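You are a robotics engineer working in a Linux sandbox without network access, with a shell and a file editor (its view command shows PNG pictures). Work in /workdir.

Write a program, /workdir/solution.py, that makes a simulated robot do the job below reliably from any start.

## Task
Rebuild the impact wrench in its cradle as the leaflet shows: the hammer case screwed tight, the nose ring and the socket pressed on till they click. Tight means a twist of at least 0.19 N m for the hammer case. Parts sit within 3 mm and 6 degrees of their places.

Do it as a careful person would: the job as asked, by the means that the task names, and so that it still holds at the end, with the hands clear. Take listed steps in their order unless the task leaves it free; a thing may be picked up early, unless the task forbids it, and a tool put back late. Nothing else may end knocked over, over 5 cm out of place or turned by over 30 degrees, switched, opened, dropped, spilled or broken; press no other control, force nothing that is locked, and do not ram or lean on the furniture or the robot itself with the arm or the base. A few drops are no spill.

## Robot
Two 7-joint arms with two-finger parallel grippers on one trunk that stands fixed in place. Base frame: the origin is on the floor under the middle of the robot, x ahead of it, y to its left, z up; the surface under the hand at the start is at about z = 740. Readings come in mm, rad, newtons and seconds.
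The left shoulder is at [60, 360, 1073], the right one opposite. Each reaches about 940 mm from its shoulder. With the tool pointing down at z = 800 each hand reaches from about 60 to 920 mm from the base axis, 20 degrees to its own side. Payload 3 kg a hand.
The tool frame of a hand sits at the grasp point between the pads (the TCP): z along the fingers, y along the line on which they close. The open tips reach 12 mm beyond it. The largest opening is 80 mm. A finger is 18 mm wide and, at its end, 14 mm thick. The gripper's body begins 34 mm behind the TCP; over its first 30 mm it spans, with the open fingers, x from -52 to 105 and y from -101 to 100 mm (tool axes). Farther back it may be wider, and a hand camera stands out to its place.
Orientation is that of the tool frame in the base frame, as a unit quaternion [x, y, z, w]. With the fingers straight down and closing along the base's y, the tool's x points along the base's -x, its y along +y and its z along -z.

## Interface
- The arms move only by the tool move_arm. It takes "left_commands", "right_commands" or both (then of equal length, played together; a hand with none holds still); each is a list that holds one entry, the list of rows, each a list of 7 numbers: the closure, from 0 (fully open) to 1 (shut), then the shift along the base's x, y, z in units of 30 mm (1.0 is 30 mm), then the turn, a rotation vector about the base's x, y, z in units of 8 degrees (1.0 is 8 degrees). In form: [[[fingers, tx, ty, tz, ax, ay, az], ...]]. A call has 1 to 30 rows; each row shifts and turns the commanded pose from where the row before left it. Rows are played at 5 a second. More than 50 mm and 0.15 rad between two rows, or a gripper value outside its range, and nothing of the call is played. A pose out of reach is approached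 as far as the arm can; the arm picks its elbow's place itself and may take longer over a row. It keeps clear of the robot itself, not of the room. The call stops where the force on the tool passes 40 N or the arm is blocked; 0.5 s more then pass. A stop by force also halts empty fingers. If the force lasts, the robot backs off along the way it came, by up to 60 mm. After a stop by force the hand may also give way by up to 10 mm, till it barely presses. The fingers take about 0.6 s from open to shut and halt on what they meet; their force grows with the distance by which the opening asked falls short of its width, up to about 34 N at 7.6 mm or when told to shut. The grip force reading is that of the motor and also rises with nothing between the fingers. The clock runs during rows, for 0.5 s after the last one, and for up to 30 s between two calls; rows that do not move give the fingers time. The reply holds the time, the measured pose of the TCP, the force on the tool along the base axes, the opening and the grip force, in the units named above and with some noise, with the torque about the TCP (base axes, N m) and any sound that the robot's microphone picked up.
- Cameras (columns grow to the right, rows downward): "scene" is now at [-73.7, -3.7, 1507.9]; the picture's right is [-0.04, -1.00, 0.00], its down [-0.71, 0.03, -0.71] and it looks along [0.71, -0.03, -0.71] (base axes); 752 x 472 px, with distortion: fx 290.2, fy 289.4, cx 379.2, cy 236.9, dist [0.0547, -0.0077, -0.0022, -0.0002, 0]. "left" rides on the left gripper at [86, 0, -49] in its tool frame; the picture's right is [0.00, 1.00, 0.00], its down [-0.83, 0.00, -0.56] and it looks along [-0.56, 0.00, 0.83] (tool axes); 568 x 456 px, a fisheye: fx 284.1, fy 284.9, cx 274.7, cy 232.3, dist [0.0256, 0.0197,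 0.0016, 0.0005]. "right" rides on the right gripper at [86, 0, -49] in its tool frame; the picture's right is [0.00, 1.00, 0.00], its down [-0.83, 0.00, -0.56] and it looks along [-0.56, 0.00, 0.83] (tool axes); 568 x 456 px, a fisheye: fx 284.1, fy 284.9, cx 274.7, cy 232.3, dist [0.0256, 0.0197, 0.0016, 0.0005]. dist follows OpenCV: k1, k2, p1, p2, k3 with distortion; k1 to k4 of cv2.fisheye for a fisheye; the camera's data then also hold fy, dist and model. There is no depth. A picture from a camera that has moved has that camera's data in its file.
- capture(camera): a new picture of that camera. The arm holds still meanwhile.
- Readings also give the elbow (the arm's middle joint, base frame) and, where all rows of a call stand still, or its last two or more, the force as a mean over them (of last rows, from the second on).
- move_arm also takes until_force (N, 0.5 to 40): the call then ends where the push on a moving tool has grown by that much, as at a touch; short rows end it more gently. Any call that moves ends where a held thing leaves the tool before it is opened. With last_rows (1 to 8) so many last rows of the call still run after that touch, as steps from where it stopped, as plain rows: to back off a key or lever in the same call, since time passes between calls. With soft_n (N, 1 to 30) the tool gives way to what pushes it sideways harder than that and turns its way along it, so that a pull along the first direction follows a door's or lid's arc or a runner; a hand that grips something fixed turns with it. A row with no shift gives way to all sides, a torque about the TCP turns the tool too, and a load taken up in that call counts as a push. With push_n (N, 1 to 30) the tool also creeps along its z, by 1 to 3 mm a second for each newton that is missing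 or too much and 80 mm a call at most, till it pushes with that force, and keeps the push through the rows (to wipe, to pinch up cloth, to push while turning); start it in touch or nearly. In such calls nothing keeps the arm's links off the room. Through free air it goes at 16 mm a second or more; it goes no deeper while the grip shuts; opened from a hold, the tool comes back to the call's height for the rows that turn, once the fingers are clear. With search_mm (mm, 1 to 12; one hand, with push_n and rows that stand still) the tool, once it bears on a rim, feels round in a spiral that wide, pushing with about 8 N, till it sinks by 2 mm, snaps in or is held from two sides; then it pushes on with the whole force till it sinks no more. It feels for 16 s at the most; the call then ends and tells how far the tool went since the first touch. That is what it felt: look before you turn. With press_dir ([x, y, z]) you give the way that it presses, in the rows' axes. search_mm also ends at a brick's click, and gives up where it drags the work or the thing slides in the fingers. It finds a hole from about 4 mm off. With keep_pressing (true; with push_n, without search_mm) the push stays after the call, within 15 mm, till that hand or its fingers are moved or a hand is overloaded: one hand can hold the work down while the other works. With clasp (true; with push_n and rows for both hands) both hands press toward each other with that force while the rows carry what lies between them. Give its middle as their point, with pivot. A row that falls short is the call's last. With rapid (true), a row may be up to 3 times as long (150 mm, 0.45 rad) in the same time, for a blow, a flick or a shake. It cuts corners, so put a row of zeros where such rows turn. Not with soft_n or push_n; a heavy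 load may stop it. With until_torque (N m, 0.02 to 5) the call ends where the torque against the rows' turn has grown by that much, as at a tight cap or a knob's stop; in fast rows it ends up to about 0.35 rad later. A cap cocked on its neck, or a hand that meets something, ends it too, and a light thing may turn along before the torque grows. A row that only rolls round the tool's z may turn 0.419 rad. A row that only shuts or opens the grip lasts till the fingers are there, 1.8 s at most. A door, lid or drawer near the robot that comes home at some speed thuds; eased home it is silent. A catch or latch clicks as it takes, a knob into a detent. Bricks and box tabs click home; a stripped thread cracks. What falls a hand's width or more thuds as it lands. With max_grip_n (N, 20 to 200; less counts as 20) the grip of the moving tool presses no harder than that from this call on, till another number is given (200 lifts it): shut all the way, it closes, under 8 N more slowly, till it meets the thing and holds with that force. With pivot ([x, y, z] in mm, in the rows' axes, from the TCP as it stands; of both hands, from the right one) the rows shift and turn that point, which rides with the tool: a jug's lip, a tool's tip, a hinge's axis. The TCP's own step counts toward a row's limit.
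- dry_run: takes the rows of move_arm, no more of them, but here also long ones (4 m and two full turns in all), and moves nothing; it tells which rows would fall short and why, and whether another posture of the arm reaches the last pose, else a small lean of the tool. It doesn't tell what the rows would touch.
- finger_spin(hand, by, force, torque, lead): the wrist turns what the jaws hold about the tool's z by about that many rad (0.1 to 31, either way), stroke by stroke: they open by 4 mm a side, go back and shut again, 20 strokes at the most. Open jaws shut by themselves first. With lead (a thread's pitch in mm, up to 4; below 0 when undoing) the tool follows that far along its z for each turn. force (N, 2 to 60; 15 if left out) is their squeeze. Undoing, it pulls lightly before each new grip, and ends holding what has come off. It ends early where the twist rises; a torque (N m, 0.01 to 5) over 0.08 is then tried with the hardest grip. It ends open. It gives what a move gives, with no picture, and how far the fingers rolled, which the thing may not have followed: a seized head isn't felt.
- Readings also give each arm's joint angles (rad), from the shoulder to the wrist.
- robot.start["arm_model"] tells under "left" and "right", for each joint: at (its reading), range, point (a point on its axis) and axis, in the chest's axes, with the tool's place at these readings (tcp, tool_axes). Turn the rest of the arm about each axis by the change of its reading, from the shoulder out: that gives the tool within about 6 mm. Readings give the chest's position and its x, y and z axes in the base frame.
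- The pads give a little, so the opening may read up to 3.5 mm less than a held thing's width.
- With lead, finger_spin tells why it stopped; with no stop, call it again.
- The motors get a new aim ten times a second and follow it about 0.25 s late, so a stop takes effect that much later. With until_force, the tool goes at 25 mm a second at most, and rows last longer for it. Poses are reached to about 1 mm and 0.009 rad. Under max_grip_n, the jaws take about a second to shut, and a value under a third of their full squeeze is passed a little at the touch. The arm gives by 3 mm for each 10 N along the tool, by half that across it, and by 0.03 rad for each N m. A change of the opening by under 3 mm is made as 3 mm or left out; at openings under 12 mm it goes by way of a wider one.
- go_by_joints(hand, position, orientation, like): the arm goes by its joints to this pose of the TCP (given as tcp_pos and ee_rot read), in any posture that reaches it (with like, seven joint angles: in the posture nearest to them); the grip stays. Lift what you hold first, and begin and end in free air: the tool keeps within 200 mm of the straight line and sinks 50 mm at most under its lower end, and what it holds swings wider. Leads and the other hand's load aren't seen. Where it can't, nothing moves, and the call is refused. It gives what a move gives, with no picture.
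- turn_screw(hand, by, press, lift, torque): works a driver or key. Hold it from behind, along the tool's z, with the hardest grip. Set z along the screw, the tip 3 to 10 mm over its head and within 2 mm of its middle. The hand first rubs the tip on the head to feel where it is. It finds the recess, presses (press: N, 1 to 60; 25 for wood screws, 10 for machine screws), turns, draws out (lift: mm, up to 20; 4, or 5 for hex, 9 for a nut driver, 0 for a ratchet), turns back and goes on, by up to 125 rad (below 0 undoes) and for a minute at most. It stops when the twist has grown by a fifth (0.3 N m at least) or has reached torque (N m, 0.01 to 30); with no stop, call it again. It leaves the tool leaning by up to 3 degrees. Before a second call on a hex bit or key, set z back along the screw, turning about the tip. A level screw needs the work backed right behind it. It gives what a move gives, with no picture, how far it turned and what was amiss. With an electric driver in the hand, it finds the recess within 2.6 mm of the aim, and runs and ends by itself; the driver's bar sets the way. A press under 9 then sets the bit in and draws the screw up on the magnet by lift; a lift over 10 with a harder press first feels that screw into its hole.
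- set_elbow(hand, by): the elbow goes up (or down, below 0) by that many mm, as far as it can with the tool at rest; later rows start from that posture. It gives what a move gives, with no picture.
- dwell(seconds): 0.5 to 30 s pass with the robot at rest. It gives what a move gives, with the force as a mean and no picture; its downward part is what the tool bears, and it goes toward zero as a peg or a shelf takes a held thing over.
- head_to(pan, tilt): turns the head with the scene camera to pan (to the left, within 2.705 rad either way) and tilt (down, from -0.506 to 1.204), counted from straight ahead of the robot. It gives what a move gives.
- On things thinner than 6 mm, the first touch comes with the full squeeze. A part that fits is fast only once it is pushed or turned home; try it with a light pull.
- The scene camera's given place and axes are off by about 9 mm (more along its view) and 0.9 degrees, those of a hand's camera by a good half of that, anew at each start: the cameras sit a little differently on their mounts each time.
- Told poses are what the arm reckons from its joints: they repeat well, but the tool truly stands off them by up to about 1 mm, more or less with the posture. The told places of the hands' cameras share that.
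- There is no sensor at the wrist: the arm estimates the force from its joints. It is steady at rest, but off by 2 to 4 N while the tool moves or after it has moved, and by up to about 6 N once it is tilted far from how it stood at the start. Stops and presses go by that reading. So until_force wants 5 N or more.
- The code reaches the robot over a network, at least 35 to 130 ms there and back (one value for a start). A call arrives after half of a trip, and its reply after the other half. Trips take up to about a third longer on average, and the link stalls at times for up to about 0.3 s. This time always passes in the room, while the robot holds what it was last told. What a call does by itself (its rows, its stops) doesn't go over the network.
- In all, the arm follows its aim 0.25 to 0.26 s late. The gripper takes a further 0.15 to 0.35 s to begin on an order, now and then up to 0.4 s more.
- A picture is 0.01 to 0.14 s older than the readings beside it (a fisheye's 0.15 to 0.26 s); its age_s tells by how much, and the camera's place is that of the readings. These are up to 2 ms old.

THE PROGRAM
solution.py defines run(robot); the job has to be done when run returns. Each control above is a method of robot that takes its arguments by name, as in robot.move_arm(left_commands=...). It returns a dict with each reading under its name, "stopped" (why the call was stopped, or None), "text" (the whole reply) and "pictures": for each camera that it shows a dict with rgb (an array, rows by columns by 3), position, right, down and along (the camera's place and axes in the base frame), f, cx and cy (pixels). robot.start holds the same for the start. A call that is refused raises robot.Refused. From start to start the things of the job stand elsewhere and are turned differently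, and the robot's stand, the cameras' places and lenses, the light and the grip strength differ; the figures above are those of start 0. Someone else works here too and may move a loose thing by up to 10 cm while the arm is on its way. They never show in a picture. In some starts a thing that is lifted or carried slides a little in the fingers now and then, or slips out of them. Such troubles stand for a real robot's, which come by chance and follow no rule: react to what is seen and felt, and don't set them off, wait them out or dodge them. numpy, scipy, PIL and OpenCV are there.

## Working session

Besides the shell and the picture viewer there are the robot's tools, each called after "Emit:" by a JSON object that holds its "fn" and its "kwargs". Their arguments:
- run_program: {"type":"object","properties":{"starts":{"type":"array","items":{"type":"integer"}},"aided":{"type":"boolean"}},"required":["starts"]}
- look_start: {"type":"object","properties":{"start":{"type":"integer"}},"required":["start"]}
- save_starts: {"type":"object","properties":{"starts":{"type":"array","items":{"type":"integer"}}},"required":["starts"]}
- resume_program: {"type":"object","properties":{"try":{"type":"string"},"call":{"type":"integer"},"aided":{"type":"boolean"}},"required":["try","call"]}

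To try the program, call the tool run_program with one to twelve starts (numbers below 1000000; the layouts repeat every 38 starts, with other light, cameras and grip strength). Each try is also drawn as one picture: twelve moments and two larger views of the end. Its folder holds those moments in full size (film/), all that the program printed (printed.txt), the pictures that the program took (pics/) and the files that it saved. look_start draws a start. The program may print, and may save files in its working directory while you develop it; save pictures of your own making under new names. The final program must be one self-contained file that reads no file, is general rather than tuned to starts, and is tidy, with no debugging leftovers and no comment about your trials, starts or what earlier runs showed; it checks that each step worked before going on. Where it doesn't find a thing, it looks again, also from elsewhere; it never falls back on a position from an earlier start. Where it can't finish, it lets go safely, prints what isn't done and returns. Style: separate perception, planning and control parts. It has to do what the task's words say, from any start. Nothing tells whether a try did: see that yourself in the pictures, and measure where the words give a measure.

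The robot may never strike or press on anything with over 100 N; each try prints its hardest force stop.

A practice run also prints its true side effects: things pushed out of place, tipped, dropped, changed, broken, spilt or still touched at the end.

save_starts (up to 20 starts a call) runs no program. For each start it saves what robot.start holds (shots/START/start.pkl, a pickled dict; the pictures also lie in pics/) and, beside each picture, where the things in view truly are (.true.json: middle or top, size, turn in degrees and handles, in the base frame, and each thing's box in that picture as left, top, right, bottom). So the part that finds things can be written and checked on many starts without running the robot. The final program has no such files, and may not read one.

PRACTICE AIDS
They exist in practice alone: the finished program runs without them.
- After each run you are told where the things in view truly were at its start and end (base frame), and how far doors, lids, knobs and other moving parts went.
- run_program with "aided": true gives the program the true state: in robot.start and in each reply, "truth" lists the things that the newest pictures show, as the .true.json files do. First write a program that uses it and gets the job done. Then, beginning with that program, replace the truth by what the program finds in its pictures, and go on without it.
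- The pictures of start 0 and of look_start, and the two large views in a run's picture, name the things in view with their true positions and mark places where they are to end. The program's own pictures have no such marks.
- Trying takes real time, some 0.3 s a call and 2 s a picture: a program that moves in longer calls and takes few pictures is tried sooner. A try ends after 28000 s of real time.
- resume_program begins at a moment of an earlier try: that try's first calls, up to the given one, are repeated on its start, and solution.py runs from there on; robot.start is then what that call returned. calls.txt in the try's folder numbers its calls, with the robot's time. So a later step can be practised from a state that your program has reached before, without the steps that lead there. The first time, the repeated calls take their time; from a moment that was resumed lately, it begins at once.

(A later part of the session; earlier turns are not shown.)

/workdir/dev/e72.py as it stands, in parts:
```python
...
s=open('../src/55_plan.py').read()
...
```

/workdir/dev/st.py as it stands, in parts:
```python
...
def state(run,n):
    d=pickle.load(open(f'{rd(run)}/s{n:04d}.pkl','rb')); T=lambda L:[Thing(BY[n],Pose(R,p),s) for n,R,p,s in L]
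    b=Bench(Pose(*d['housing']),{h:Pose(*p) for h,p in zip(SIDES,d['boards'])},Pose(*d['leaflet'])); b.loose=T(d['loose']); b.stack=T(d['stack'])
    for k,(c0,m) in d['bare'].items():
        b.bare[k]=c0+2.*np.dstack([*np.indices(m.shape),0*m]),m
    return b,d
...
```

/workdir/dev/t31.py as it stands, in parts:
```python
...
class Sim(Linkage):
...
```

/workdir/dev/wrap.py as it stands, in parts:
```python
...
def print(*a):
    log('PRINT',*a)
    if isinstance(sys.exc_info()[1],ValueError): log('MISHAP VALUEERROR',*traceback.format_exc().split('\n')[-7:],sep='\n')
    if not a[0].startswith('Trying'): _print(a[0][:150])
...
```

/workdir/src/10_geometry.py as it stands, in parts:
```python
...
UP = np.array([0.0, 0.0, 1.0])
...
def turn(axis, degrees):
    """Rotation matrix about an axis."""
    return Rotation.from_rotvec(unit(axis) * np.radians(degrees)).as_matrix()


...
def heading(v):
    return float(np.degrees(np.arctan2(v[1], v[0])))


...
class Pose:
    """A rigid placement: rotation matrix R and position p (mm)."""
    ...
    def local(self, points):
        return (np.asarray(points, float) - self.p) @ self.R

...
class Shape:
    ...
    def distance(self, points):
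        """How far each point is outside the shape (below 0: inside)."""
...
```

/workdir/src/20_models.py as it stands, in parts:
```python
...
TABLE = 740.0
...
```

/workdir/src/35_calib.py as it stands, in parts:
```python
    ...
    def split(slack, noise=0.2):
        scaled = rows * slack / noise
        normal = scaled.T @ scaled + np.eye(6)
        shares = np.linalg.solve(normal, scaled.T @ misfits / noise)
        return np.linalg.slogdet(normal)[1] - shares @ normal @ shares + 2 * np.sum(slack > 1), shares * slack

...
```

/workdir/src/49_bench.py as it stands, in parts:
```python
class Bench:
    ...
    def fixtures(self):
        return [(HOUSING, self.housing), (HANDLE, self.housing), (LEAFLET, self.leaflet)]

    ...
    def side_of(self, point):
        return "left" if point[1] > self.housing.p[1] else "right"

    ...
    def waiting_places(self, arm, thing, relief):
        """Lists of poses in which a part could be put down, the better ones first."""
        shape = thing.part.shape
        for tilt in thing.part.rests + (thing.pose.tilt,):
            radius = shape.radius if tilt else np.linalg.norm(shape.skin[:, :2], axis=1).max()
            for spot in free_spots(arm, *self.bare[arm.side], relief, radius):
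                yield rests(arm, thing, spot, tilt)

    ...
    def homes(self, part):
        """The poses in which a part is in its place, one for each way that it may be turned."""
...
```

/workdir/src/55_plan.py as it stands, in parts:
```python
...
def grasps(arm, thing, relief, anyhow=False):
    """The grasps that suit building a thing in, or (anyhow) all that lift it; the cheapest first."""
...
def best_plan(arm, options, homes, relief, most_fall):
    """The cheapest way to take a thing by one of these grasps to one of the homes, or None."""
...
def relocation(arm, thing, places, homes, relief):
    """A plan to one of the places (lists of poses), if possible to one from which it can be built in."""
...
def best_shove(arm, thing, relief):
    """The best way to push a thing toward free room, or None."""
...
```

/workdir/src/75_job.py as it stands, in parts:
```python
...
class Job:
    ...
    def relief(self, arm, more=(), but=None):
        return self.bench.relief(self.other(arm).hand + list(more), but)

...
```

```bash
cd /workdir/dev && cat > t75.py <<'E'
from t31 import *
rng=np.random.default_rng(int(sys.argv[1])); N=int(sys.argv[2]); only=sys.argv[3:] 
F=[f for p in ('049',) for f in sorted(glob.glob(f'/workdir/runs/{p}_*/s0*.pkl'))]
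C=Counter(); t0=time.time()
while sum(C.values())<N:
    f=F[rng.integers(len(F))]; run,n=f.split('/')[-2],int(f[-8:-4]); b,d=state(run,n)
    if len(b.stack)>16: continue
    part=b.next_part; th=next((t for t in b.loose if t.part is part),None)
    if th is None or only and not any(part.name.startswith(o) for o in only): continue
    side=1 if len(b.stack)<9 else -1
    rel=b.relief(but=th); H=b.housing.p
    tilt=rng.choice([t for t in part.rests if t==0 or t>45]); R=turn(UP,rng.choice([rng.uniform(0,360),90*rng.integers(4)]))@turn((0,1,0),tilt)
    pts=(part.shape.skin-part.shape.middle)@R.T
    where=rng.choice(['plate','plate','board','on','on']); x=rng.uniform(-50,110); gap=rng.choice([0.3,3.])
    if where=='plate': c=H+(x,side*(80+gap-(side*pts[:,1]).min()),0); z=TABLE
    elif where=='board': c=np.array([H[0]+x,b.boards['left' if side>0 else 'right'].p[1]-side*(105+gap+(side*pts[:,1]).max()),0]); z=TABLE
    else: c=H+(x,side*rng.uniform(30,75),0); z=H[2]-62
    c[2]=z-pts[:,2].min(); P=Pose(R,c-R@part.shape.middle)
    if min(s.distance(p.local(P(part.shape.skin))).min() for s,p in b.grounds+b.fixtures[:2]+[t.solid for t in b.loose if t is not th])<-0.3: continue
    th.pose=P; arm=Sim(b.side_of(th.middle)); t=time.time()
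    r='direct' if best_plan(arm,grasps(arm,th,rel),b.homes(part),rel,part.fall) else 'reloc' if relocation(arm,th,b.waiting_places(arm,th,b.relief()),b.homes(part),rel) else 'shove' if best_shove(arm,th,rel) else 'NONE'
    C[str(where),r]+=1
    if r in('NONE','shove'): print(r,where,run,n,part.name,(th.middle-H).round(),f't{P.tilt:.0f}@{heading(P.axis):.0f} gap {gap} {time.time()-t:.0f}s',flush=True)
print(sorted(C.items()),time.time()-t0)
E
(python3 t75.py 1 70 > /tmp/o1 2>&1 & python3 t75.py 2 70 > /tmp/o2 2>&1; wait); cat /tmp/o1 /tmp/o2 | sort -k5,6 | cut -c1-250
```

```text
[(('board', 'NONE'), 2), (('board', 'direct'), 6), (('board', 'reloc'), 2), (('board', 'shove'), 1), (('on', 'NONE'), 9), (('on', 'direct'), 11), (('on', 'reloc'), 1), (('on', 'shove'), 3), (('plate', 'NONE'), 4), (('plate', 'direct'), 20), (('plate'
[(('board', 'NONE'), 3), (('board', 'direct'), 6), (('board', 'reloc'), 3), (('board', 'shove'), 2), (('on', 'NONE'), 9), (('on', 'direct'), 7), (('on', 'reloc'), 4), (('on', 'shove'), 3), (('plate', 'NONE'), 5), (('plate', 'direct'), 21), (('plate',
NONE board 049_start107 380 anvil [  62. -126.  -65.] t96@78 gap 0.3 2s
NONE on 049_start104 248 anvil [110. -49. -41.] t0@0 gap 0.3 3s
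NONE on 049_start101 78 bearing plate [ 56.  50. -56.] t0@0 gap 0.3 2s
NONE on 049_start103 73 bearing plate [ 89.  49. -56.] t0@0 gap 0.3 2s
shove plate 049_start103 181 cam shaft [-25.  95. -63.] t110@-155 gap 3.0 2s
shove plate 049_start109 261 cam shaft [ 62. 101. -64.] t110@0 gap 3.0 2s
NONE on 049_start104 84 planet carrier [104.  43. -53.] t0@0 gap 3.0 2s
NONE on 049_start107 157 planet carrier [ 87.  40. -53.] t0@0 gap 3.0 2s
shove board 049_start107 157 planet carrier [ 10. 138. -65.] t0@0 gap 0.3 3s
shove on 049_start108 90 planet carrier [ 12.  58. -53.] t0@0 gap 0.3 2s
NONE board 049_start102 135 planet gear [-30. 154. -70.] t0@0 gap 0.3 2s
NONE board 049_start109 170 planet gear [106. 152. -71.] t0@0 gap 0.3 1s
NONE on 049_start104 138 planet gear [ 13.  46. -58.] t0@0 gap 0.3 2s
NONE on 049_start107 193 planet gear [ 90.  39. -58.] t0@0 gap 0.3 1s
NONE on 049_start107 217 planet gear [ 29.  41. -58.] t0@0 gap 3.0 1s
NONE on 049_start108 110 planet gear [ 93.  39. -55.] t90@-29 gap 0.3 1s
NONE plate 049_start100 100 planet gear [ 21.  87. -70.] t0@0 gap 0.3 1s
NONE plate 049_start105 173 planet gear [ 12.  88. -68.] t90@161 gap 0.3 1s
NONE plate 049_start106 151 planet gear [  2.  87. -70.] t0@0 gap 0.3 1s
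NONE plate 049_start108 128 planet gear [ 91.  90. -68.] t90@180 gap 3.0 1s
NONE plate 049_start108 146 planet gear [ 73.  90. -71.] t0@0 gap 3.0 1s
NONE plate 049_start109 152 planet gear [ 11.  90. -71.] t0@0 gap 3.0 2s
NONE plate 049_start109 190 planet gear [ 25.  90. -71.] t0@0 gap 3.0 1s
shove board 049_start100 119 planet gear [ -8. 152. -68.] t90@90 gap 3.0 1s
shove board 049_start108 146 planet gear [-42. 152. -68.] t90@-91 gap 3.0 2s
shove on 049_start100 119 planet gear [ 51.  66. -55.] t90@-125 gap 3.0 1s
shove on 049_start107 193 planet gear [ 33.  58. -55.] t90@58 gap 0.3 2s
shove plate 049_start109 152 planet gear [-11.  91. -68.] t90@124 gap 3.0 1s
NONE on 049_start105 289 ring gear [ 96.  53. -55.] t0@0 gap 0.3 2s
NONE on 049_start105 289 ring gear [ 99.  59. -55.] t0@0 gap 0.3 2s
NONE on 049_start104 49 rotor [ 67.  38. -50.] t90@180 gap 0.3 2s
NONE on 049_start105 49 rotor [ 90.  42. -50.] t90@0 gap 0.3 2s
NONE on 049_start107 291 spring [ 91. -58. -48.] t90@0 gap 3.0 1s
NONE on 049_start108 218 spring [ 50. -39. -52.] t0@0 gap 0.3 2s
shove on 049_start109 332 spring [ 95. -62. -48.] t90@0 gap 3.0 2s
shove plate 049_start104 212 spring [ 67. -95. -61.] t90@-113 gap 0.3 1s
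NONE board 049_start109 313 spring seat [  46. -144.  -71.] t0@0 gap 0.3 1s
NONE on 049_start100 190 spring seat [ 38. -43. -58.] t0@0 gap 0.3 1s
NONE plate 049_start101 205 spring seat [ 48. -96. -71.] t0@0 gap 0.3 1s
shove on 049_start100 190 spring seat [ 82. -66. -58.] t0@0 gap 3.0 2s
shove on 049_start108 199 spring seat [-12. -56. -58.] t0@0 gap 0.3 2s
NONE board 049_start109 385 thrust washer [  27. -145.  -74.] t0@0 gap 0.3 1s
NONE on 049_start102 354 thrust washer [ 54. -57. -61.] t0@0 gap 3.0 1s
NONE on 049_start106 275 thrust washer [ 37. -48. -61.] t0@0 gap 0.3 1s
NONE plate 049_start109 385 thrust washer [ -8. -95. -74.] t0@0 gap 0.3 1s
```

```bash
cd /workdir && cat src/55_plan.py && cat dev/t75.py
```

```text
# ======================================================================
# Planning: grasps and places
# ======================================================================

# The angles between the tool and a part's axis at which the part may be taken.
SLANTS = [0] + [sign * angle for angle in (10, 20, 30, 38, 45, 52, 60) for sign in (1, -1)]
WIDE_SLANTS = [0] + [sign * angle for angle in (20, 45, 60, 75, 90, 105, 120, 135) for sign in (1, -1)]


@dataclass
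class Option:
    """A pose of the tool and what speaks against it."""
    tool: Pose
    cost: float


def easiest(arm, options, relief, to_beat=np.inf):
    """The cheapest option once the arm's strain is added to its cost, or None."""
    best = None
    for option in sorted(options, key=lambda option: option.cost)[:16]:
        if option.cost < to_beat:
            option.cost += arm.best_posture(option.tool, relief)[1]
        if option.cost < to_beat:
            best, to_beat = option, option.cost
    return best


@dataclass
class Grasp(Option):
    """Where the tool goes to take a thing, how that then is in the tool's frame, and the opening."""
    thing: Thing
    load: Thing
    opening: float


def pad_contact(part, tool, half_width=9):
    """The length of the part's waist that lies between the pads, with the tool in the part's frame."""
    _, low, high = part.waist
    points = tool.local(np.arange(low + 0.25, high, 0.5)[:, None] * UP)
    return 0.5 * np.sum((np.abs(points[:, 0]) < half_width) & (points[:, 2] > -7) & (points[:, 2] < FINGERTIP - 1))


def fouls(load):
    """Whether the hand would touch a load anywhere but with its pads."""
    shape, pose = load.solid
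    return (shape.distance(pose.local(fingers(load.width + 2).skin)).min() < 0.3
            or PALM.distance(pose(shape.skin)).min() < 1.5)


def blocked(tool, opening, relief, ways=(0, 8, 20, 35, HOVER)):
    """Whether the hand would touch something at a pose or on its way there and back."""
    return any(relief.hand_gap(tool.shifted(-way * tool.axis), opening) < 0.1 for way in ways)


def make_grasp(arm, thing, pose, tool, spare, relief):
    """The grasp at a tool pose, drawn back as far as the surroundings ask; None if it would not hold."""
    def way_back(clearance):
        return max(0.0, clearance - gap) / -tool.axis[2]

    part, (width, low, high) = thing.part, thing.part.waist
    opening = min(width + spare, 80)
    gap = min(relief.hand_gap(tool, w) for w in (opening, width))
    ample = pad_contact(part, pose.inv() @ tool.shifted(-way_back(2.4) * tool.axis)) >= 5
    back = way_back(1.4 if ample else 0.4)
    tool = tool.shifted(-back * tool.axis)
    load, contact = Thing(part, tool.inv() @ pose), pad_contact(part, pose.inv() @ tool)
    if contact < min(5, 0.4 * (high - low)) or fouls(load) or blocked(tool, opening, relief):
        return None
    cramped = relief.hand_gap(tool, opening, 6) < -1
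    slant, camera_low = angle_between(tool.axis, -pose.axis), tool.R[:, 0] @ pose.axis < 0
    cost = (slant / 15 + camera_low * slant / (2 * width) + lean_of(tool) / 30 + arm.wrist_turn(tool)[1] / 150
            + back / 4 + 8 / contact + 1.5 * cramped + (13 - spare) / 5 + 8 * tool.R[2, 1] ** 2 + 6 * relief.bars(tool))
    return Grasp(tool, cost, thing, load, opening)


def grasps(arm, thing, relief, anyhow=False):
    """The grasps that suit building a thing in, or (anyhow) all that lift it; the cheapest first."""
    part, found = thing.part, []
    holds = part.holds + tuple(np.arange(part.waist[1] + 7, part.waist[2] - 9, 12)) * anyhow
    for way in [thing] + [thing.upturned] * part.two_way:
        level_roll = heading(way.pose.R.T @ np.cross(UP, way.pose.axis)) - 90
        for roll, slant, hold in product(np.arange(0, 360, 15), WIDE_SLANTS if anyhow else SLANTS, holds):
            tool = way.pose @ Pose(tool_axes(level_roll + roll, slant), hold * UP)
            if lean_of(tool) < 60.5 and arm.may_reach(tool):
                found += [make_grasp(arm, thing, way.pose, tool, spare, relief) for spare in (13, 8)]
    return sorted(filter(None, found), key=lambda grasp: grasp.cost)


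def makeshift_grasp(arm, thing, tool, relief):
    """The grasp at a tool pose, wherever the pads meet the thing; None if they would not pinch it squarely."""
    points = tool.local(thing.pose(thing.part.shape.skin))
    points = points[(np.abs(points[:, 0]) < 9) & (points[:, 2] > -7) & (points[:, 2] < FINGERTIP)]
    if not len(points):
        return None
    one, other = (points[across > across.max() - 1.5].mean(0) for across in (points[:, 1], -points[:, 1]))
    (x, y, z), width = (one + other) / 2, round(np.ptp(points[:, 1]))
    if np.hypot(*(one - other)[::2]) > 3 or abs(y) > 3 or np.hypot(x, z - 2) > 7 or not 6 < width < 70:
        return None
    tool = tool.shifted(y * tool.R[:, 1])
    load = Thing(thing.part, tool.inv() @ thing.pose, width=width)
    if not arm.may_reach(tool) or fouls(load) or any(blocked(tool, width + spare, relief) for spare in (0, 10)):
        return None
    cost = (6 + lean_of(tool) / 30 + arm.wrist_turn(tool)[1] / 150 + np.linalg.norm(load.middle) / 6
            + (relief.hand_gap(tool, width + 10, 5) < 1) + 6 * relief.bars(tool))
    return Grasp(tool, cost, thing, load, width + 10)


def makeshift_grasps(arm, thing, relief):
    """Grasps across any stretch of a thing, or on its two ends, that only serve to move it."""
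    axis, height = thing.pose.axis, thing.part.shape.height
    turns = [tool_axes(heading(axis) + yaw, lean) for yaw, lean in product(range(0, 360, 30), range(-60, 61, 5))]
    found = [makeshift_grasp(arm, thing, Pose(R, thing.pose(hold * UP) - back * R[:, 2]), relief)
             for R, hold, back in product(turns, np.arange(height / 2 % 6, height, 6), (0, 4, 8))
             if not 0.12 < abs(R[:, 1] @ axis) < 0.99]
    return list(filter(None, found))


@dataclass
class Setting(Option):
    """How a held part is set down: its home, and how far above it the fingers let go."""
    home: Pose
    fall: float


def best_setting(arm, load, homes, relief, most_fall, to_beat=np.inf):
    """The cheapest way to bring a load, given in the tool's frame, to one of its homes; or None."""
    found, width = [], load.width
    for home in homes:
        tool = home @ load.pose.inv()
        if lean_of(tool) > 66 or not arm.may_reach(tool):
            continue
        fall = max(0.0, 0.6 - min(relief.hand_gap(tool, opening, 1) for opening in (width + 6, width)))
        if fall <= most_fall and not blocked(tool.shifted(fall * UP), width + 6, relief, (20, 35, HOVER)):
            cramped = relief.hand_gap(tool.shifted(fall * UP), width + 6, 4) < 0
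            backward = max(0.0, tool.axis @ arm.outward) + max(0.0, -tool.axis[0])
            slantwise = abs(wrap(heading(tool.R[:, 1]) - 90 + 50 * SIDES[arm.side], 180))
            cost = fall / 4 + cramped + 5 * backward + slantwise / 60 + arm.wrist_turn(tool)[1] / 100
            found.append(Setting(tool, cost + 6 * relief.bars(tool), home, fall))
    return easiest(arm, found, relief, to_beat)


@dataclass
class Plan:
    """How a thing is taken and set down."""
    grasp: Grasp
    setting: Setting
    cost: float


def best_plan(arm, options, homes, relief, most_fall):
    """The cheapest way to take a thing by one of these grasps to one of the homes, or None."""
    best, to_beat = None, np.inf
    for grasp in options[:300]:
        if grasp.cost > to_beat - 0.3:
            break
        setting = best_setting(arm, grasp.load, homes, relief, most_fall, to_beat - grasp.cost)
        cost = grasp.cost + setting.cost + arm.best_posture(grasp.tool, relief)[1] if setting else np.inf
        if cost < to_beat:
            best, to_beat = Plan(grasp, setting, cost), cost
    return best


def relocation(arm, thing, places, homes, relief):
    """A plan to one of the places (lists of poses), if possible to one from which it can be built in."""
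    options = grasps(arm, thing, relief, anyhow=True) + makeshift_grasps(arm, thing, relief)
    options, fallback = sorted(options, key=lambda grasp: grasp.cost), None
    for poses in places if options else ():
        plan = best_plan(arm, options, poses, relief, 3)
        waiting = plan and at_rest(thing.part, plan.setting.home)
        if plan and best_plan(arm, grasps(arm, waiting, relief), homes, relief, thing.part.fall):
            return plan
        fallback = fallback or plan
    return fallback


@dataclass
class Shove(Grasp):
    """The open fingers astride a thing, and the shift by which they push it."""
    shift: np.ndarray


def shoves(arm, thing, tool, relief, way=24):
    """The ways to push a thing sideways with the fingers astride it at a tool pose."""
    points = thing.pose(thing.part.shape.skin)
    x, y, z = tool.local(points).T
    bite, between = FINGERTIP - z[np.abs(x) < 9].min(initial=FINGERTIP), y[np.abs(x) < 12]
    if bite < 3 or np.ptp(between) > 73:
        return
    tool, opening = tool.shifted((between.min() + between.max()) / 2 * tool.R[:, 1]), round(np.ptp(between) + 7)
    load = Thing(thing.part, tool.inv() @ thing.pose, width=opening - 2)
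    if not arm.may_reach(tool) or blocked(tool, opening, relief) or fouls(load):
        return
    for shift in (way * tool.R[:, 1], -way * tool.R[:, 1]):
        passed = [tool.shifted(shift / 2), tool.shifted(shift)]
        if relief.gap(points + shift, 2) > -2.5 and not any(blocked(pose, opening, relief) for pose in passed):
            crowded = np.mean(relief.heights(points + shift, 25) > points[:, 2].min() + 3)
            cost = 3 * crowded + 4 / bite + np.linalg.norm(load.middle) / 30 + lean_of(tool) / 60
            yield Shove(tool, cost + arm.wrist_turn(tool)[1] / 300 + relief.bars(tool), thing, load, opening, shift)


def best_shove(arm, thing, relief):
    """The best way to push a thing toward free room, or None."""
    places = [thing.pose(hold * thing.part.shape.height * UP) + rise * UP
              for hold, rise in product((0.25, 0.5, 0.75), (0, 4, 8, 12, 17))]
    tools = [Pose(tool_axes(yaw, lean), place)
             for yaw, lean, place in product(range(0, 360, 15), range(-45, 61, 15), places)]
    return easiest(arm, [shove for tool in tools for shove in shoves(arm, thing, tool, relief)], relief)


def rests(arm, thing, spot, tilt):
    """Poses with this tilt in which a part can wait on a level spot; if it lies, its top is toward the arm."""
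    shape, pose = thing.part.shape, thing.pose
    tilted = turn((0, 1, 0), tilt - pose.tilt) @ turn(UP, -heading(pose.axis)) @ pose.R
    yaws = (0, -25, 25, -50, 50) if tilt in thing.part.lying_tilts else range(0, 360, 20)
    turns = [turn(UP, heading(arm.shoulder - spot) + yaw) @ tilted for yaw in yaws]
    return [Pose(R, spot - R @ shape.middle - ((shape.skin - shape.middle) @ R[2]).min() * UP) for R in turns]


def at_rest(part, pose):
    """A part that was let go on a level place; if it only leans, it has tipped back onto its base."""
    points = pose(part.shape.skin)
    righted = pose.turned(swing(pose.axis, UP), points[points[:, 2].argmin()])
    return Thing(part, righted if pose.tilt < 40 else pose, 0.4)


def viewpoints(arm, thing, relief, screens, attempt=0):
    """Two tool poses that show a thing from close by and from different sides; others at late attempts."""
    middle, options = thing.middle, []
    points = thing.pose(thing.part.shape.coarse_skin)
    across = np.cross(UP, arm.shoulder - middle)
    for yaw, lean in product(range(0, 360, 30), (0, 15, 30)):
        tool = Pose(tool_axes(yaw), middle + (50 + 1.1 * thing.part.shape.radius) * UP)
        tool = relief.raised(tool.turned(turn(across, lean), middle))
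        eye = tool(NOMINAL_MOUNT.p)
        hidden = np.any([shape.hides(pose.local(points), pose.local(eye)) for shape, pose in screens], 0).mean()
        strain = arm.best_posture(tool, relief)[1] if arm.may_reach(tool) else np.inf
        if np.isfinite(strain):
            cost = 3 * hidden + lean / 30 + strain + arm.wrist_turn(tool)[1] / 150 + np.linalg.norm(eye - middle) / 100
            change = (attempt > 2) * np.cos(np.radians(yaw + 130 * attempt))
            options.append((tool, eye - middle, cost + change + 6 * relief.bars(tool)))
    pairs = [(a[2] + b[2] + abs(angle_between(a[1], b[1]) - 55) / 12, a[0], b[0]) for a, b in combinations(options, 2)]
    return min(pairs, key=lambda pair: pair[0])[1:] if pairs else ()


def station(arm, housing, relief, bearing=0.0):
    """Where an idle hand waits and watches the work; with a bearing, from nearer the robot."""
    tool = camera_at(housing.p + (-10, 0, 66) + 265 * arm.outward, -90 * SIDES[arm.side], 35)
    return relief.raised(tool.turned(turn(UP, bearing * SIDES[arm.side]), housing.p))


def open_air(arm, housing):
    """A pose high over the arm's half of the bench, from which it gets everywhere."""
    return Pose(tool_axes(-45 * SIDES[arm.side]), housing.p + (-60, 0, 170) + 240 * arm.outward)


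def showing(arm, held, housing, relief):
    """Poses for a holding hand and for the other one, whose camera then sees the underside of the load."""
    spot = housing.p + (-60, 0, 185)
    tools = [Pose(turn(np.cross(UP, arm.outward), tilt) @ turn(UP, yaw), spot) @ held.inv()
             for tilt, yaw in product((25, 45, 65), range(0, 360, 15))]
    options = [Option(tool, 2 * max(tool.axis @ arm.outward, 0) + lean_of(tool) / 30 + arm.wrist_turn(tool)[1] / 150
                      + 6 * relief.bars(tool)) for tool in tools]
    holder = easiest(arm, options, relief) or options[0]
    return holder.tool, camera_at(spot - 150 * arm.outward - 30 * UP, 90 * SIDES[arm.side], 55)


def from_above(arm, point, relief, opening):
    """The handiest pose that points straight down at a point."""
    tools = [Pose(tool_axes(yaw), point) for yaw in range(0, 360, 15)]
    return min(tools, key=lambda tool: arm.wrist_turn(tool)[1] - 20 * min(relief.hand_gap(tool, opening), 0))


def watching_bearing(arm, plan):
    """The bearing from which this idle arm sees the part past the fingers that hold it."""
    load, home = plan.grasp.load, plan.setting.home
    eye = plan.setting.tool.local(home.p + 265 * arm.outward + 40 * UP)
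    hidden = fingers(load.width).hides(load.pose(load.part.shape.skin), eye, 0.5)
    return 50.0 if hidden.mean() > 0.75 else 0.0


def free_spots(arm, grid, bare, relief, radius, count=8):
    """Level places on a grid, bare for some way around, within easy reach and away from the table's front edge."""
    heights = relief.heights(grid.reshape(-1, 3), 2).reshape(bare.shape)
    kernel = disc(radius / 2 + 3)
    flat = cv2.dilate(heights, kernel) - cv2.erode(heights, kernel) < 1
    low = np.pad(bare & (heights < TABLE + BOARD_THICKNESS + 1), 1).astype(np.uint8)
    room = 2 * cv2.distanceTransform(low, cv2.DIST_L2, 5)[1:-1, 1:-1]
    reach = np.linalg.norm((grid - arm.shoulder)[..., :2], axis=-1)
    to_wall, to_edge = grid[..., 1] - relief.wall_y, grid[..., 0] - grid[0, 0, 0]
    merit = (np.minimum(room - radius, 45) - np.abs(reach - 600) / 4 + np.minimum(to_wall, 230)
             + 0.7 * np.minimum(to_edge, 170))
    merit[~flat | (room <= radius)] = -np.inf
    spots = []
    while len(spots) < count and np.isfinite(merit.max()):
        cell = np.unravel_index(merit.argmax(), merit.shape)
        spots.append(np.r_[grid[cell][:2], heights[cell]])
        merit[np.linalg.norm(grid - grid[cell], axis=-1) < 70] = -np.inf
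    return spots
from t31 import *
rng=np.random.default_rng(int(sys.argv[1])); N=int(sys.argv[2]); only=sys.argv[3:] 
F=[f for p in ('049',) for f in sorted(glob.glob(f'/workdir/runs/{p}_*/s0*.pkl'))]
C=Counter(); t0=time.time()
while sum(C.values())<N:
    f=F[rng.integers(len(F))]; run,n=f.split('/')[-2],int(f[-8:-4]); b,d=state(run,n)
    if len(b.stack)>16: continue
    part=b.next_part; th=next((t for t in b.loose if t.part is part),None)
    if th is None or only and not any(part.name.startswith(o) for o in only): continue
    side=1 if len(b.stack)<9 else -1
    rel=b.relief(but=th); H=b.housing.p
    tilt=rng.choice([t for t in part.rests if t==0 or t>45]); R=turn(UP,rng.choice([rng.uniform(0,360),90*rng.integers(4)]))@turn((0,1,0),tilt)
    pts=(part.shape.skin-part.shape.middle)@R.T
    where=rng.choice(['plate','plate','board','on','on']); x=rng.uniform(-50,110); gap=rng.choice([0.3,3.])
    if where=='plate': c=H+(x,side*(80+gap-(side*pts[:,1]).min()),0); z=TABLE
    elif where=='board': c=np.array([H[0]+x,b.boards['left' if side>0 else 'right'].p[1]-side*(105+gap+(side*pts[:,1]).max()),0]); z=TABLE
    else: c=H+(x,side*rng.uniform(30,75),0); z=H[2]-62
    c[2]=z-pts[:,2].min(); P=Pose(R,c-R@part.shape.middle)
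    if min(s.distance(p.local(P(part.shape.skin))).min() for s,p in b.grounds+b.fixtures[:2]+[t.solid for t in b.loose if t is not th])<-0.3: continue
    th.pose=P; arm=Sim(b.side_of(th.middle)); t=time.time()
    r='direct' if best_plan(arm,grasps(arm,th,rel),b.homes(part),rel,part.fall) else 'reloc' if relocation(arm,th,b.waiting_places(arm,th,b.relief()),b.homes(part),rel) else 'shove' if best_shove(arm,th,rel) else 'NONE'
    C[str(where),r]+=1
    if r in('NONE','shove'): print(r,where,run,n,part.name,(th.middle-H).round(),f't{P.tilt:.0f}@{heading(P.axis):.0f} gap {gap} {time.time()-t:.0f}s',flush=True)
print(sorted(C.items()),time.time()-t0)
```

```bash
cd /workdir && cat dev/sub.py && grep -n "relocation\|makeshift\|grasps(" src/*.py && sed -n 1,400p src/75_job.py
```

```text
def sub(f,a,b,n=1):
    f='/workdir/src/'+f if not f.startswith(('/','src','dev')) else f
    s=open(f).read(); assert a in s,(f,a); open(f,'w').write(s.replace(a,b) if n==0 else s.replace(a,b,n))
src/55_plan.py:76:def grasps(arm, thing, relief, anyhow=False):
src/55_plan.py:89:def makeshift_grasp(arm, thing, tool, relief):
src/55_plan.py:108:def makeshift_grasps(arm, thing, relief):
src/55_plan.py:112:    found = [makeshift_grasp(arm, thing, Pose(R, thing.pose(hold * UP) - back * R[:, 2]), relief)
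src/55_plan.py:163:def relocation(arm, thing, places, homes, relief):
src/55_plan.py:165:    options = grasps(arm, thing, relief, anyhow=True) + makeshift_grasps(arm, thing, relief)
src/55_plan.py:170:        if plan and best_plan(arm, grasps(arm, waiting, relief), homes, relief, thing.part.fall):
src/75_job.py:184:        plan = relocation(arm, thing, places, self.bench.homes(thing.part), self.relief(arm, but=thing))
src/75_job.py:349:        plan = best_plan(arm, grasps(arm, thing, relief), self.bench.homes(part), relief, part.fall)
# ======================================================================
# The job
# ======================================================================

CASE_PITCH, CASE_RISE, CASE_TORQUE = 1.5, 5.0, 0.3
PRESS_OPENINGS = {NOSE_RING: 37, SOCKET: 6}
NUDGES = [(0, 0, 0), (0, 0, 0), (0.9, 0, 0), (-0.9, 0, 0), (0, 0.9, 0), (0, -0.9, 0)]


class Job:
    """Takes the parts one after the other and builds them in."""

    def __init__(self, robot):
        readings = {key: value for key, value in robot.start.items() if key != "pictures"}
        self.arms = {side: Arm(robot, side, readings) for side in SIDES}
        self.robot, self.bench = robot, None
        self.worker, self.attempts, self.searches, self.work_in_doubt = self.arms["left"], 0, 0, False

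    @property
    def watcher(self):
        return self.other(self.worker)

    def other(self, arm):
        return next(other for other in self.arms.values() if other is not arm)

    # ---- getting about

    def relief(self, arm, more=(), but=None):
        return self.bench.relief(self.other(arm).hand + list(more), but)

    def go(self, arm, final, more=(), short=0.0):
        """Takes the tool over everything to a pose, or to that pose shifted by short, and brings it to rest."""
        relief, goal, arrived = self.relief(arm, more), final.shifted(short), False
        try:
            arrived = arm.travel(plan_route(arm, goal, final, relief))
        except Refusal:
            detour = open_air(arm, self.bench.housing)
            with suppress(Refusal):
                arrived = (arm.travel(plan_route(arm, detour, detour, relief) or straight_route(arm, detour, relief))
                           and arm.travel(plan_route(arm, goal, final, relief)))
        if not arrived:
            arm.check_load()
            self.bench.barred.append(final)
            raise Mishap(f"the {arm.side} hand did not get to where it was sent")

    def park(self, arm, bearing=0.0, more=()):
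        goal = station(arm, self.bench.housing, self.bench.relief(more), bearing)
        if np.linalg.norm(goal.p - arm.aim.p) > 5:
            arm.set_opening(80)
            self.go(arm, goal, more)

    def work_with(self, side, more=()):
        """Gives the work to one arm and takes the other out of its way."""
        self.worker = self.arms[side]
        self.park(self.watcher, more=more)
        return self.worker

    # ---- looking

    def close_views(self, thing):
        """Two pictures of a thing from close by."""
        arm, views = self.worker, []
        arm.set_opening(80)
        for tool in viewpoints(arm, thing, self.relief(arm, [thing.solid]), self.bench.screens(thing), self.attempts):
            self.go(arm, tool, [thing.solid])
            views.append(arm.look())
        return views

    def work_views(self, thing):
        """Close views of the work, lined up with it, where the thing may be on top."""
        views = self.close_views(thing)
        self.bench.follow_work(views, [thing.solid])
        for view in views:
            register(view, self.bench.work, [thing.solid])
        return views

    def twin_views(self, thing):
        """A view of the work from each hand, the worker's first, and how far that one was off."""
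        views = [self.worker.look(), self.watcher.look()]
        eye = views[0].eye
        for view in views:
            register(view, self.bench.work, self.worker.hand + [thing.solid])
        return views, views[0].eye - eye

    def search(self, side, aside):
        """Looks over one half of the bench anew, from places that lie aside of the survey's."""
        unseen = [(self.bench.next_part.shape, self.bench.homes(self.bench.next_part)[0].shifted(30 * UP))]
        arm, views = self.work_with(side, unseen), []
        arm.set_opening(80)
        for stop in SURVEY + CLOSE_SURVEY:
            tool = self.relief(arm, unseen).raised(survey_pose(side, self.bench.housing.p + aside, stop))
            with suppress(Mishap):
                self.go(arm, tool, unseen)
            views.append(arm.look())
        self.bench.review(side, views)

    def seek(self, part):
        """One more search for a part that is not known to lie anywhere, each time from elsewhere."""
        self.searches += 1
        if self.searches > 2 * len(ASIDES):
            raise GiveUp(f"the {part.name} is not to be found")
        if self.searches == 2 and self.inspect_work(0.38):
            return
        arm = self.worker if self.searches == 1 else self.watcher
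        self.search(arm.side, ASIDES[(self.searches - 1) // 2])

    def inspect_work(self, least_score):
        """Tells whether a lost or badly set part lies on the work; if not, checks that the work still stands."""
        part = self.bench.next_part
        expected = Thing(part, self.bench.homes(part)[0])
        self.work_with(self.worker.side, [expected.solid])
        views = self.work_views(Thing(part, expected.pose.shifted(10 * UP)))
        strays = [thing for thing in self.bench.loose if thing.part is part and self.bench.on_work(thing)]
        self.bench.loose = [thing for thing in self.bench.loose if thing not in strays]
        if part in self.bench.missing:
            seen = find_on_work(views, part, expected.pose, self.bench.screens(expected))
            if seen.score > least_score:
                self.bench.add(seen, expected.pose, part not in (CASE, NOSE_RING, SOCKET))
                return True
        self.bench.loose += strays
        self.bench.verify_stack(views)
        return False

    def locate(self, thing):
        """Corrects a loose thing's pose by close views, or else forgets it. Tells whether it is there."""
        self.work_with(self.bench.side_of(thing.middle))
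        views = self.close_views(thing)
        seen = recognise(views, thing, -7, 7, self.bench.screens(thing))
        if seen.score < max(0.36 - 0.03 * self.searches, 0.27):
            self.bench.loose.remove(thing)
            return False
        thing.pose, thing.score = (drive_end_first(views, seen) if thing.part is SOCKET else seen).pose, seen.score
        return True

    # ---- taking and putting down

    def reach_for(self, grasp):
        """Brings the open fingers round a thing, after a last look at it. Returns the thing as seen."""
        arm, thing = self.worker, Thing(grasp.thing.part, grasp.tool @ grasp.load.pose)
        arm.set_opening(grasp.opening)
        self.go(arm, grasp.tool, short=-HOVER * grasp.tool.axis)
        seen = refit([arm.look()], thing, self.bench.screens(grasp.thing), (2, 2, 0.03), (0.1, 0.1, 0.1))
        if seen.score < 0.25 or np.linalg.norm(seen.middle - thing.middle) > 2.5:
            raise Mishap(f"the {thing.part.name} has moved")
        tool = grasp.tool.shifted(seen.middle - thing.middle)
        arm.move(*[tool.shifted(-way * tool.axis) for way in (7, 4, 2, 1, 0)], pace=5, still=2, until_force=8)
        contact = pad_contact(seen.part, seen.pose.inv() @ arm.pose.shifted(tool.axis))
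        planned = pad_contact(seen.part, seen.pose.inv() @ tool)
        if np.linalg.norm(arm.pose.p - tool.p) > 5 or contact < min(0.8 * planned, 6):
            arm.back_off(HOVER)
            raise Mishap(f"the fingers met something on their way to the {thing.part.name}")
        return seen

    def pick(self, grasp):
        """Takes a loose thing; a grasp that fails is not tried twice."""
        arm = self.worker
        try:
            seen = self.reach_for(grasp)
            held = arm.pose.inv() @ seen.pose
            pinch = held.inv().p[2] * UP
            arm.grip(Thing(seen.part, held.shifted((0, -held(pinch)[1], 0)), width=grasp.load.width))
        except Mishap:
            self.bench.barred.append(grasp.tool)
            raise
        self.bench.loose.remove(grasp.thing)
        self.searches = 0

    def put_down(self, choices):
        """Sets the load on the bench, in the first of the listed places that the hand can reach."""
        arm, load = self.worker, self.worker.load
        for homes in choices:
            setting = best_setting(arm, load, homes, self.relief(arm), 8)
            if setting:
                self.go(arm, setting.tool, short=20 * UP)
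                arm.move(setting.tool.shifted((setting.fall - 1.5) * UP), pace=1.5, still=2, until_force=5)
                self.bench.loose.append(at_rest(load.part, setting.home))
                return arm.let_go(HOVER)
        raise GiveUp(f"there is no place to put the {load.part.name} down")

    def relocate(self, thing):
        """Moves a thing to a place from which it is easier to build in. Tells whether there was a way."""
        arm = self.worker
        places = self.bench.waiting_places(arm, thing, self.relief(arm))
        plan = relocation(arm, thing, places, self.bench.homes(thing.part), self.relief(arm, but=thing))
        if plan:
            self.pick(plan.grasp)
            self.put_down([[plan.setting.home]])
        return bool(plan)

    def shove(self, thing):
        """Pushes a thing toward free room. Tells whether there was a way."""
        arm = self.worker
        shove = best_shove(arm, thing, self.relief(arm, but=thing))
        if shove:
            self.bench.barred.append(shove.tool)
            self.reach_for(shove)
            arm.move(arm.aim.shifted(shove.shift), pace=2, still=3, until_force=10)
            thing.pose = thing.pose.shifted(0.85 * (arm.pose.p - shove.tool.p) * (1, 1, 0))
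            arm.move(arm.aim.shifted(-2 * unit(shove.shift)), still=2)
            arm.back_off(HOVER)
        return bool(shove)

    def shift_aside(self, thing):
        """Moves a thing that cannot be built in as it lies, or else a neighbour that is in the way."""
        for mover in [thing] + self.bench.neighbours(thing):
            if (mover is thing or self.locate(mover)) and (self.relocate(mover) or self.shove(mover)):
                return
        raise Mishap(f"the {thing.part.name} cannot be taken as it lies")

    # ---- setting in

    def measure_load(self):
        """Finds how the load sits in the fingers, against the housing. Tells whether it has slid."""
        arm = self.worker
        arm.check_load()
        part, held = arm.load.part, arm.load.pose
        views, arm.drift = self.twin_views(Thing(part, arm.pose @ held))
        seen = fit_held(views, part, held, self.bench.work + arm.hand)
        if seen.score < 0.2:
            raise Mishap(f"the {part.name} is not seen in the fingers")
        arm.load = Thing(part, views[0].tool.inv() @ seen.pose)
        return np.linalg.norm(arm.load.pose(part.shape.skin) - held(part.shape.skin), axis=1).max() > 3.5

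    def line_up(self, setting):
        """Brings the load over its place until it is seen to sit still. Returns the setting that then fits."""
        arm, part = self.worker, self.worker.load.part

        def best_of(homes):
            return best_setting(arm, arm.load, homes, self.relief(arm), part.fall + 1.5)

        in_place = setting is not None
        for _ in range(4):
            setting = setting or best_of(self.bench.homes(part))
            if setting is None:
                break
            if not in_place:
                self.go(arm, setting.tool, short=(self.bench.entry(part, setting.home) + 16) * UP)
            slid, in_place = self.measure_load(), False
            setting = best_of([setting.home])
            if setting and not slid:
                return setting
        raise Mishap(f"the {part.name} cannot be set in as it is held")

    def set_in(self):
        """Lowers the load until it is in its place and lets it go. Returns its home."""
        arm, part, setting = self.worker, self.worker.load.part, None
        for nudge in NUDGES:
            setting = self.line_up(setting)
            tool = setting.tool.shifted(-arm.drift)
            above = tool.shifted((max(self.bench.entry(part, setting.home), setting.fall) + 4) * UP + nudge)
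            arm.settle(above)
            arm.sink(arm.aim.p[2] - tool.p[2] - setting.fall + 1.5, 6)
            if part is SOCKET:
                arm.wiggle(setting.home.p, 8)
            arm.check_load()
            if arm.pose.p[2] - tool.p[2] < max(part.fall, setting.fall) + 1:
                arm.let_go(HOVER)
                return setting.home
            arm.move(above.shifted(2 * UP), pace=4, still=4)
        raise Mishap(f"the {part.name} does not go into its place")

    def look_at_part(self, part, home):
        """A part that was let go at its home, as the hands see it; from closer by if in doubt."""
        expected = Thing(part, home)
        views, _ = self.twin_views(expected)
        seen = fit_seated(views, part, home, self.bench.work + self.worker.hand)
        if seen.score < 0.36 or not is_home(seen, home):
            seen = find_on_work(self.work_views(expected), part, home, self.bench.screens(expected))
        if seen.score < 0.3:
            raise Mishap(f"the {part.name} is not seen in its place")
        if part is PLANET:
            self.bench.follow_carrier(views, seen)
        return seen

    # ---- fastening

    def turn_case(self, home, angle):
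        """Turns the case from above. Tells whether it has stopped at the full twist and stays so."""
        arm, opening, start = self.worker, CASE.waist[0] + 10, home.shifted(CASE_RISE * UP)
        tool = from_above(arm, start(CASE.holds[0] * UP), self.relief(arm), opening)
        arm.set_opening(opening)
        self.go(arm, tool, [(CASE.shape, start)], 35 * UP)
        arm.move(tool, pace=5, still=2, until_force=8)
        tight = False
        for _ in range(5 if angle > 0 else 1):
            tight = tight or arm.spin(angle, CASE_TORQUE, CASE_PITCH)
        arm.open_to(opening)
        arm.back_off(HOVER)
        return tight

    def screw_on(self, home):
        """Screws the case tight; if it jams askew, turns it back and starts anew."""
        for _ in range(3):
            tight, seen = self.turn_case(home, 20), self.look_at_part(CASE, home)
            if is_home(seen, home) == tight:
                return seen, tight
            if tight:
                self.turn_case(home, -7)
        raise GiveUp("the hammer case does not screw on tight")

    def press_on(self, part, home):
        """Presses a part down with the fingertips. Tells whether it has clicked."""
        arm, opening, room = self.worker, PRESS_OPENINGS[part], part.fall + 6
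        tool = from_above(arm, home((part.shape.height + FINGERTIP) * UP), self.relief(arm), opening)
        arm.set_opening(opening)
        for depth in (14, 22, 26):
            if not arm.heard_click:
                self.go(arm, tool, [(part.shape, home.shifted(part.fall * UP))], room * UP)
                arm.sink(room + depth, 33)
                arm.move(tool.shifted(HOVER * UP), pace=10, still=4)
        return arm.heard_click

    def find_square_drive(self):
        """Measures how the anvil's square drive stands, now that the case is on."""
        anvil, ring = self.bench.latest(ANVIL.name), self.bench.latest(NOSE_RING.name)
        self.work_with(self.worker.side)
        views = self.work_views(Thing(NOSE_RING, ring.pose.shifted(10 * UP)))
        seen = fit_square(views, anvil, [thing.solid for thing in self.bench.stack[-2:]])
        if seen.score > 0.25:
            anvil.pose = seen.pose

    def find_square_hole(self):
        """Shows the held socket's underside to the other hand, to learn how its square hole is turned."""
        arm, watcher = self.worker, self.watcher
        holding, watching = showing(arm, arm.load.pose, self.bench.housing, self.relief(arm))
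        aside = watching.shifted(60 * watcher.outward)
        self.go(arm, holding)
        watcher.move(aside, watching, still=4)
        views = [arm.look(), watcher.look(), watcher.look()]
        watcher.move(aside)
        self.park(watcher)
        arm.check_load()
        seen = fit_held(views[:2], SOCKET, arm.load.pose, arm.hand[:1])
        angle, clear = square_turn(views[1:], seen)
        arm.load = Thing(SOCKET, views[0].tool.inv() @ seen.pose @ Pose(turn(UP, angle)))
        if clear < 0.15:
            raise Mishap("the socket's square hole is not seen")

    # ---- the whole

    def build_in(self, thing):
        """One attempt to bring a loose thing into its place."""
        part = thing.part
        if part is SOCKET:
            self.find_square_drive()
        if not self.locate(thing):
            return
        arm, relief = self.worker, self.relief(self.worker, but=thing)
        plan = best_plan(arm, grasps(arm, thing, relief), self.bench.homes(part), relief, part.fall)
        if plan is None:
            return self.shift_aside(thing)
        self.park(self.watcher, watching_bearing(self.watcher, plan))
        self.pick(plan.grasp)
        if part is SOCKET:
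            self.find_square_hole()
        home = self.set_in()
        if part is CASE:
            seen, fast = self.screw_on(home)
        else:
            fast = part not in PRESS_OPENINGS or self.press_on(part, home)
            seen = self.look_at_part(part, home)
        if not self.bench.add(seen, home, fast):
            raise Mishap(f"the {part.name} does not sit right")

    def free_hand(self):
        arm = self.worker
        if arm.load:
            thing = Thing(arm.load.part, Pose(tool_axes()) @ arm.load.pose)
            self.put_down(self.bench.waiting_places(arm, thing, self.relief(arm)))

    def advance(self):
        """Does the next thing that is due: tidying after a mishap, a search or an attempt."""
        self.free_hand()
        part = self.bench.next_part
        thing = max((thing for thing in self.bench.loose if thing.part is part), key=self.bench.on_work, default=None)
        if self.work_in_doubt:
            self.work_in_doubt = False
            self.inspect_work(0.42)
        elif thing and self.attempts % 6 == 5:
            self.search(self.bench.side_of(thing.middle), ASIDES[self.attempts // 6 % len(ASIDES)])
        elif thing:
            self.build_in(thing)
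        else:
            self.seek(part)

    def finish(self):
        """Works until all parts are built in."""
        self.bench = survey(list(self.arms.values()), self.robot.start["pictures"])
        most = 0
        while len(self.bench.stack) < len(STEPS):
            try:
                self.advance()
            except (Mishap, ValueError) as mishap:
                print(f"Trying again: {mishap}.")
                self.work_in_doubt |= np.linalg.norm((self.worker.pose.p - self.bench.housing.p)[:2]) < 70
            self.attempts += 1
            if len(self.bench.stack) > most:
                most, self.attempts, self.searches = len(self.bench.stack), 0, 0
                self.bench.barred.clear()
            elif self.attempts > 28:
```

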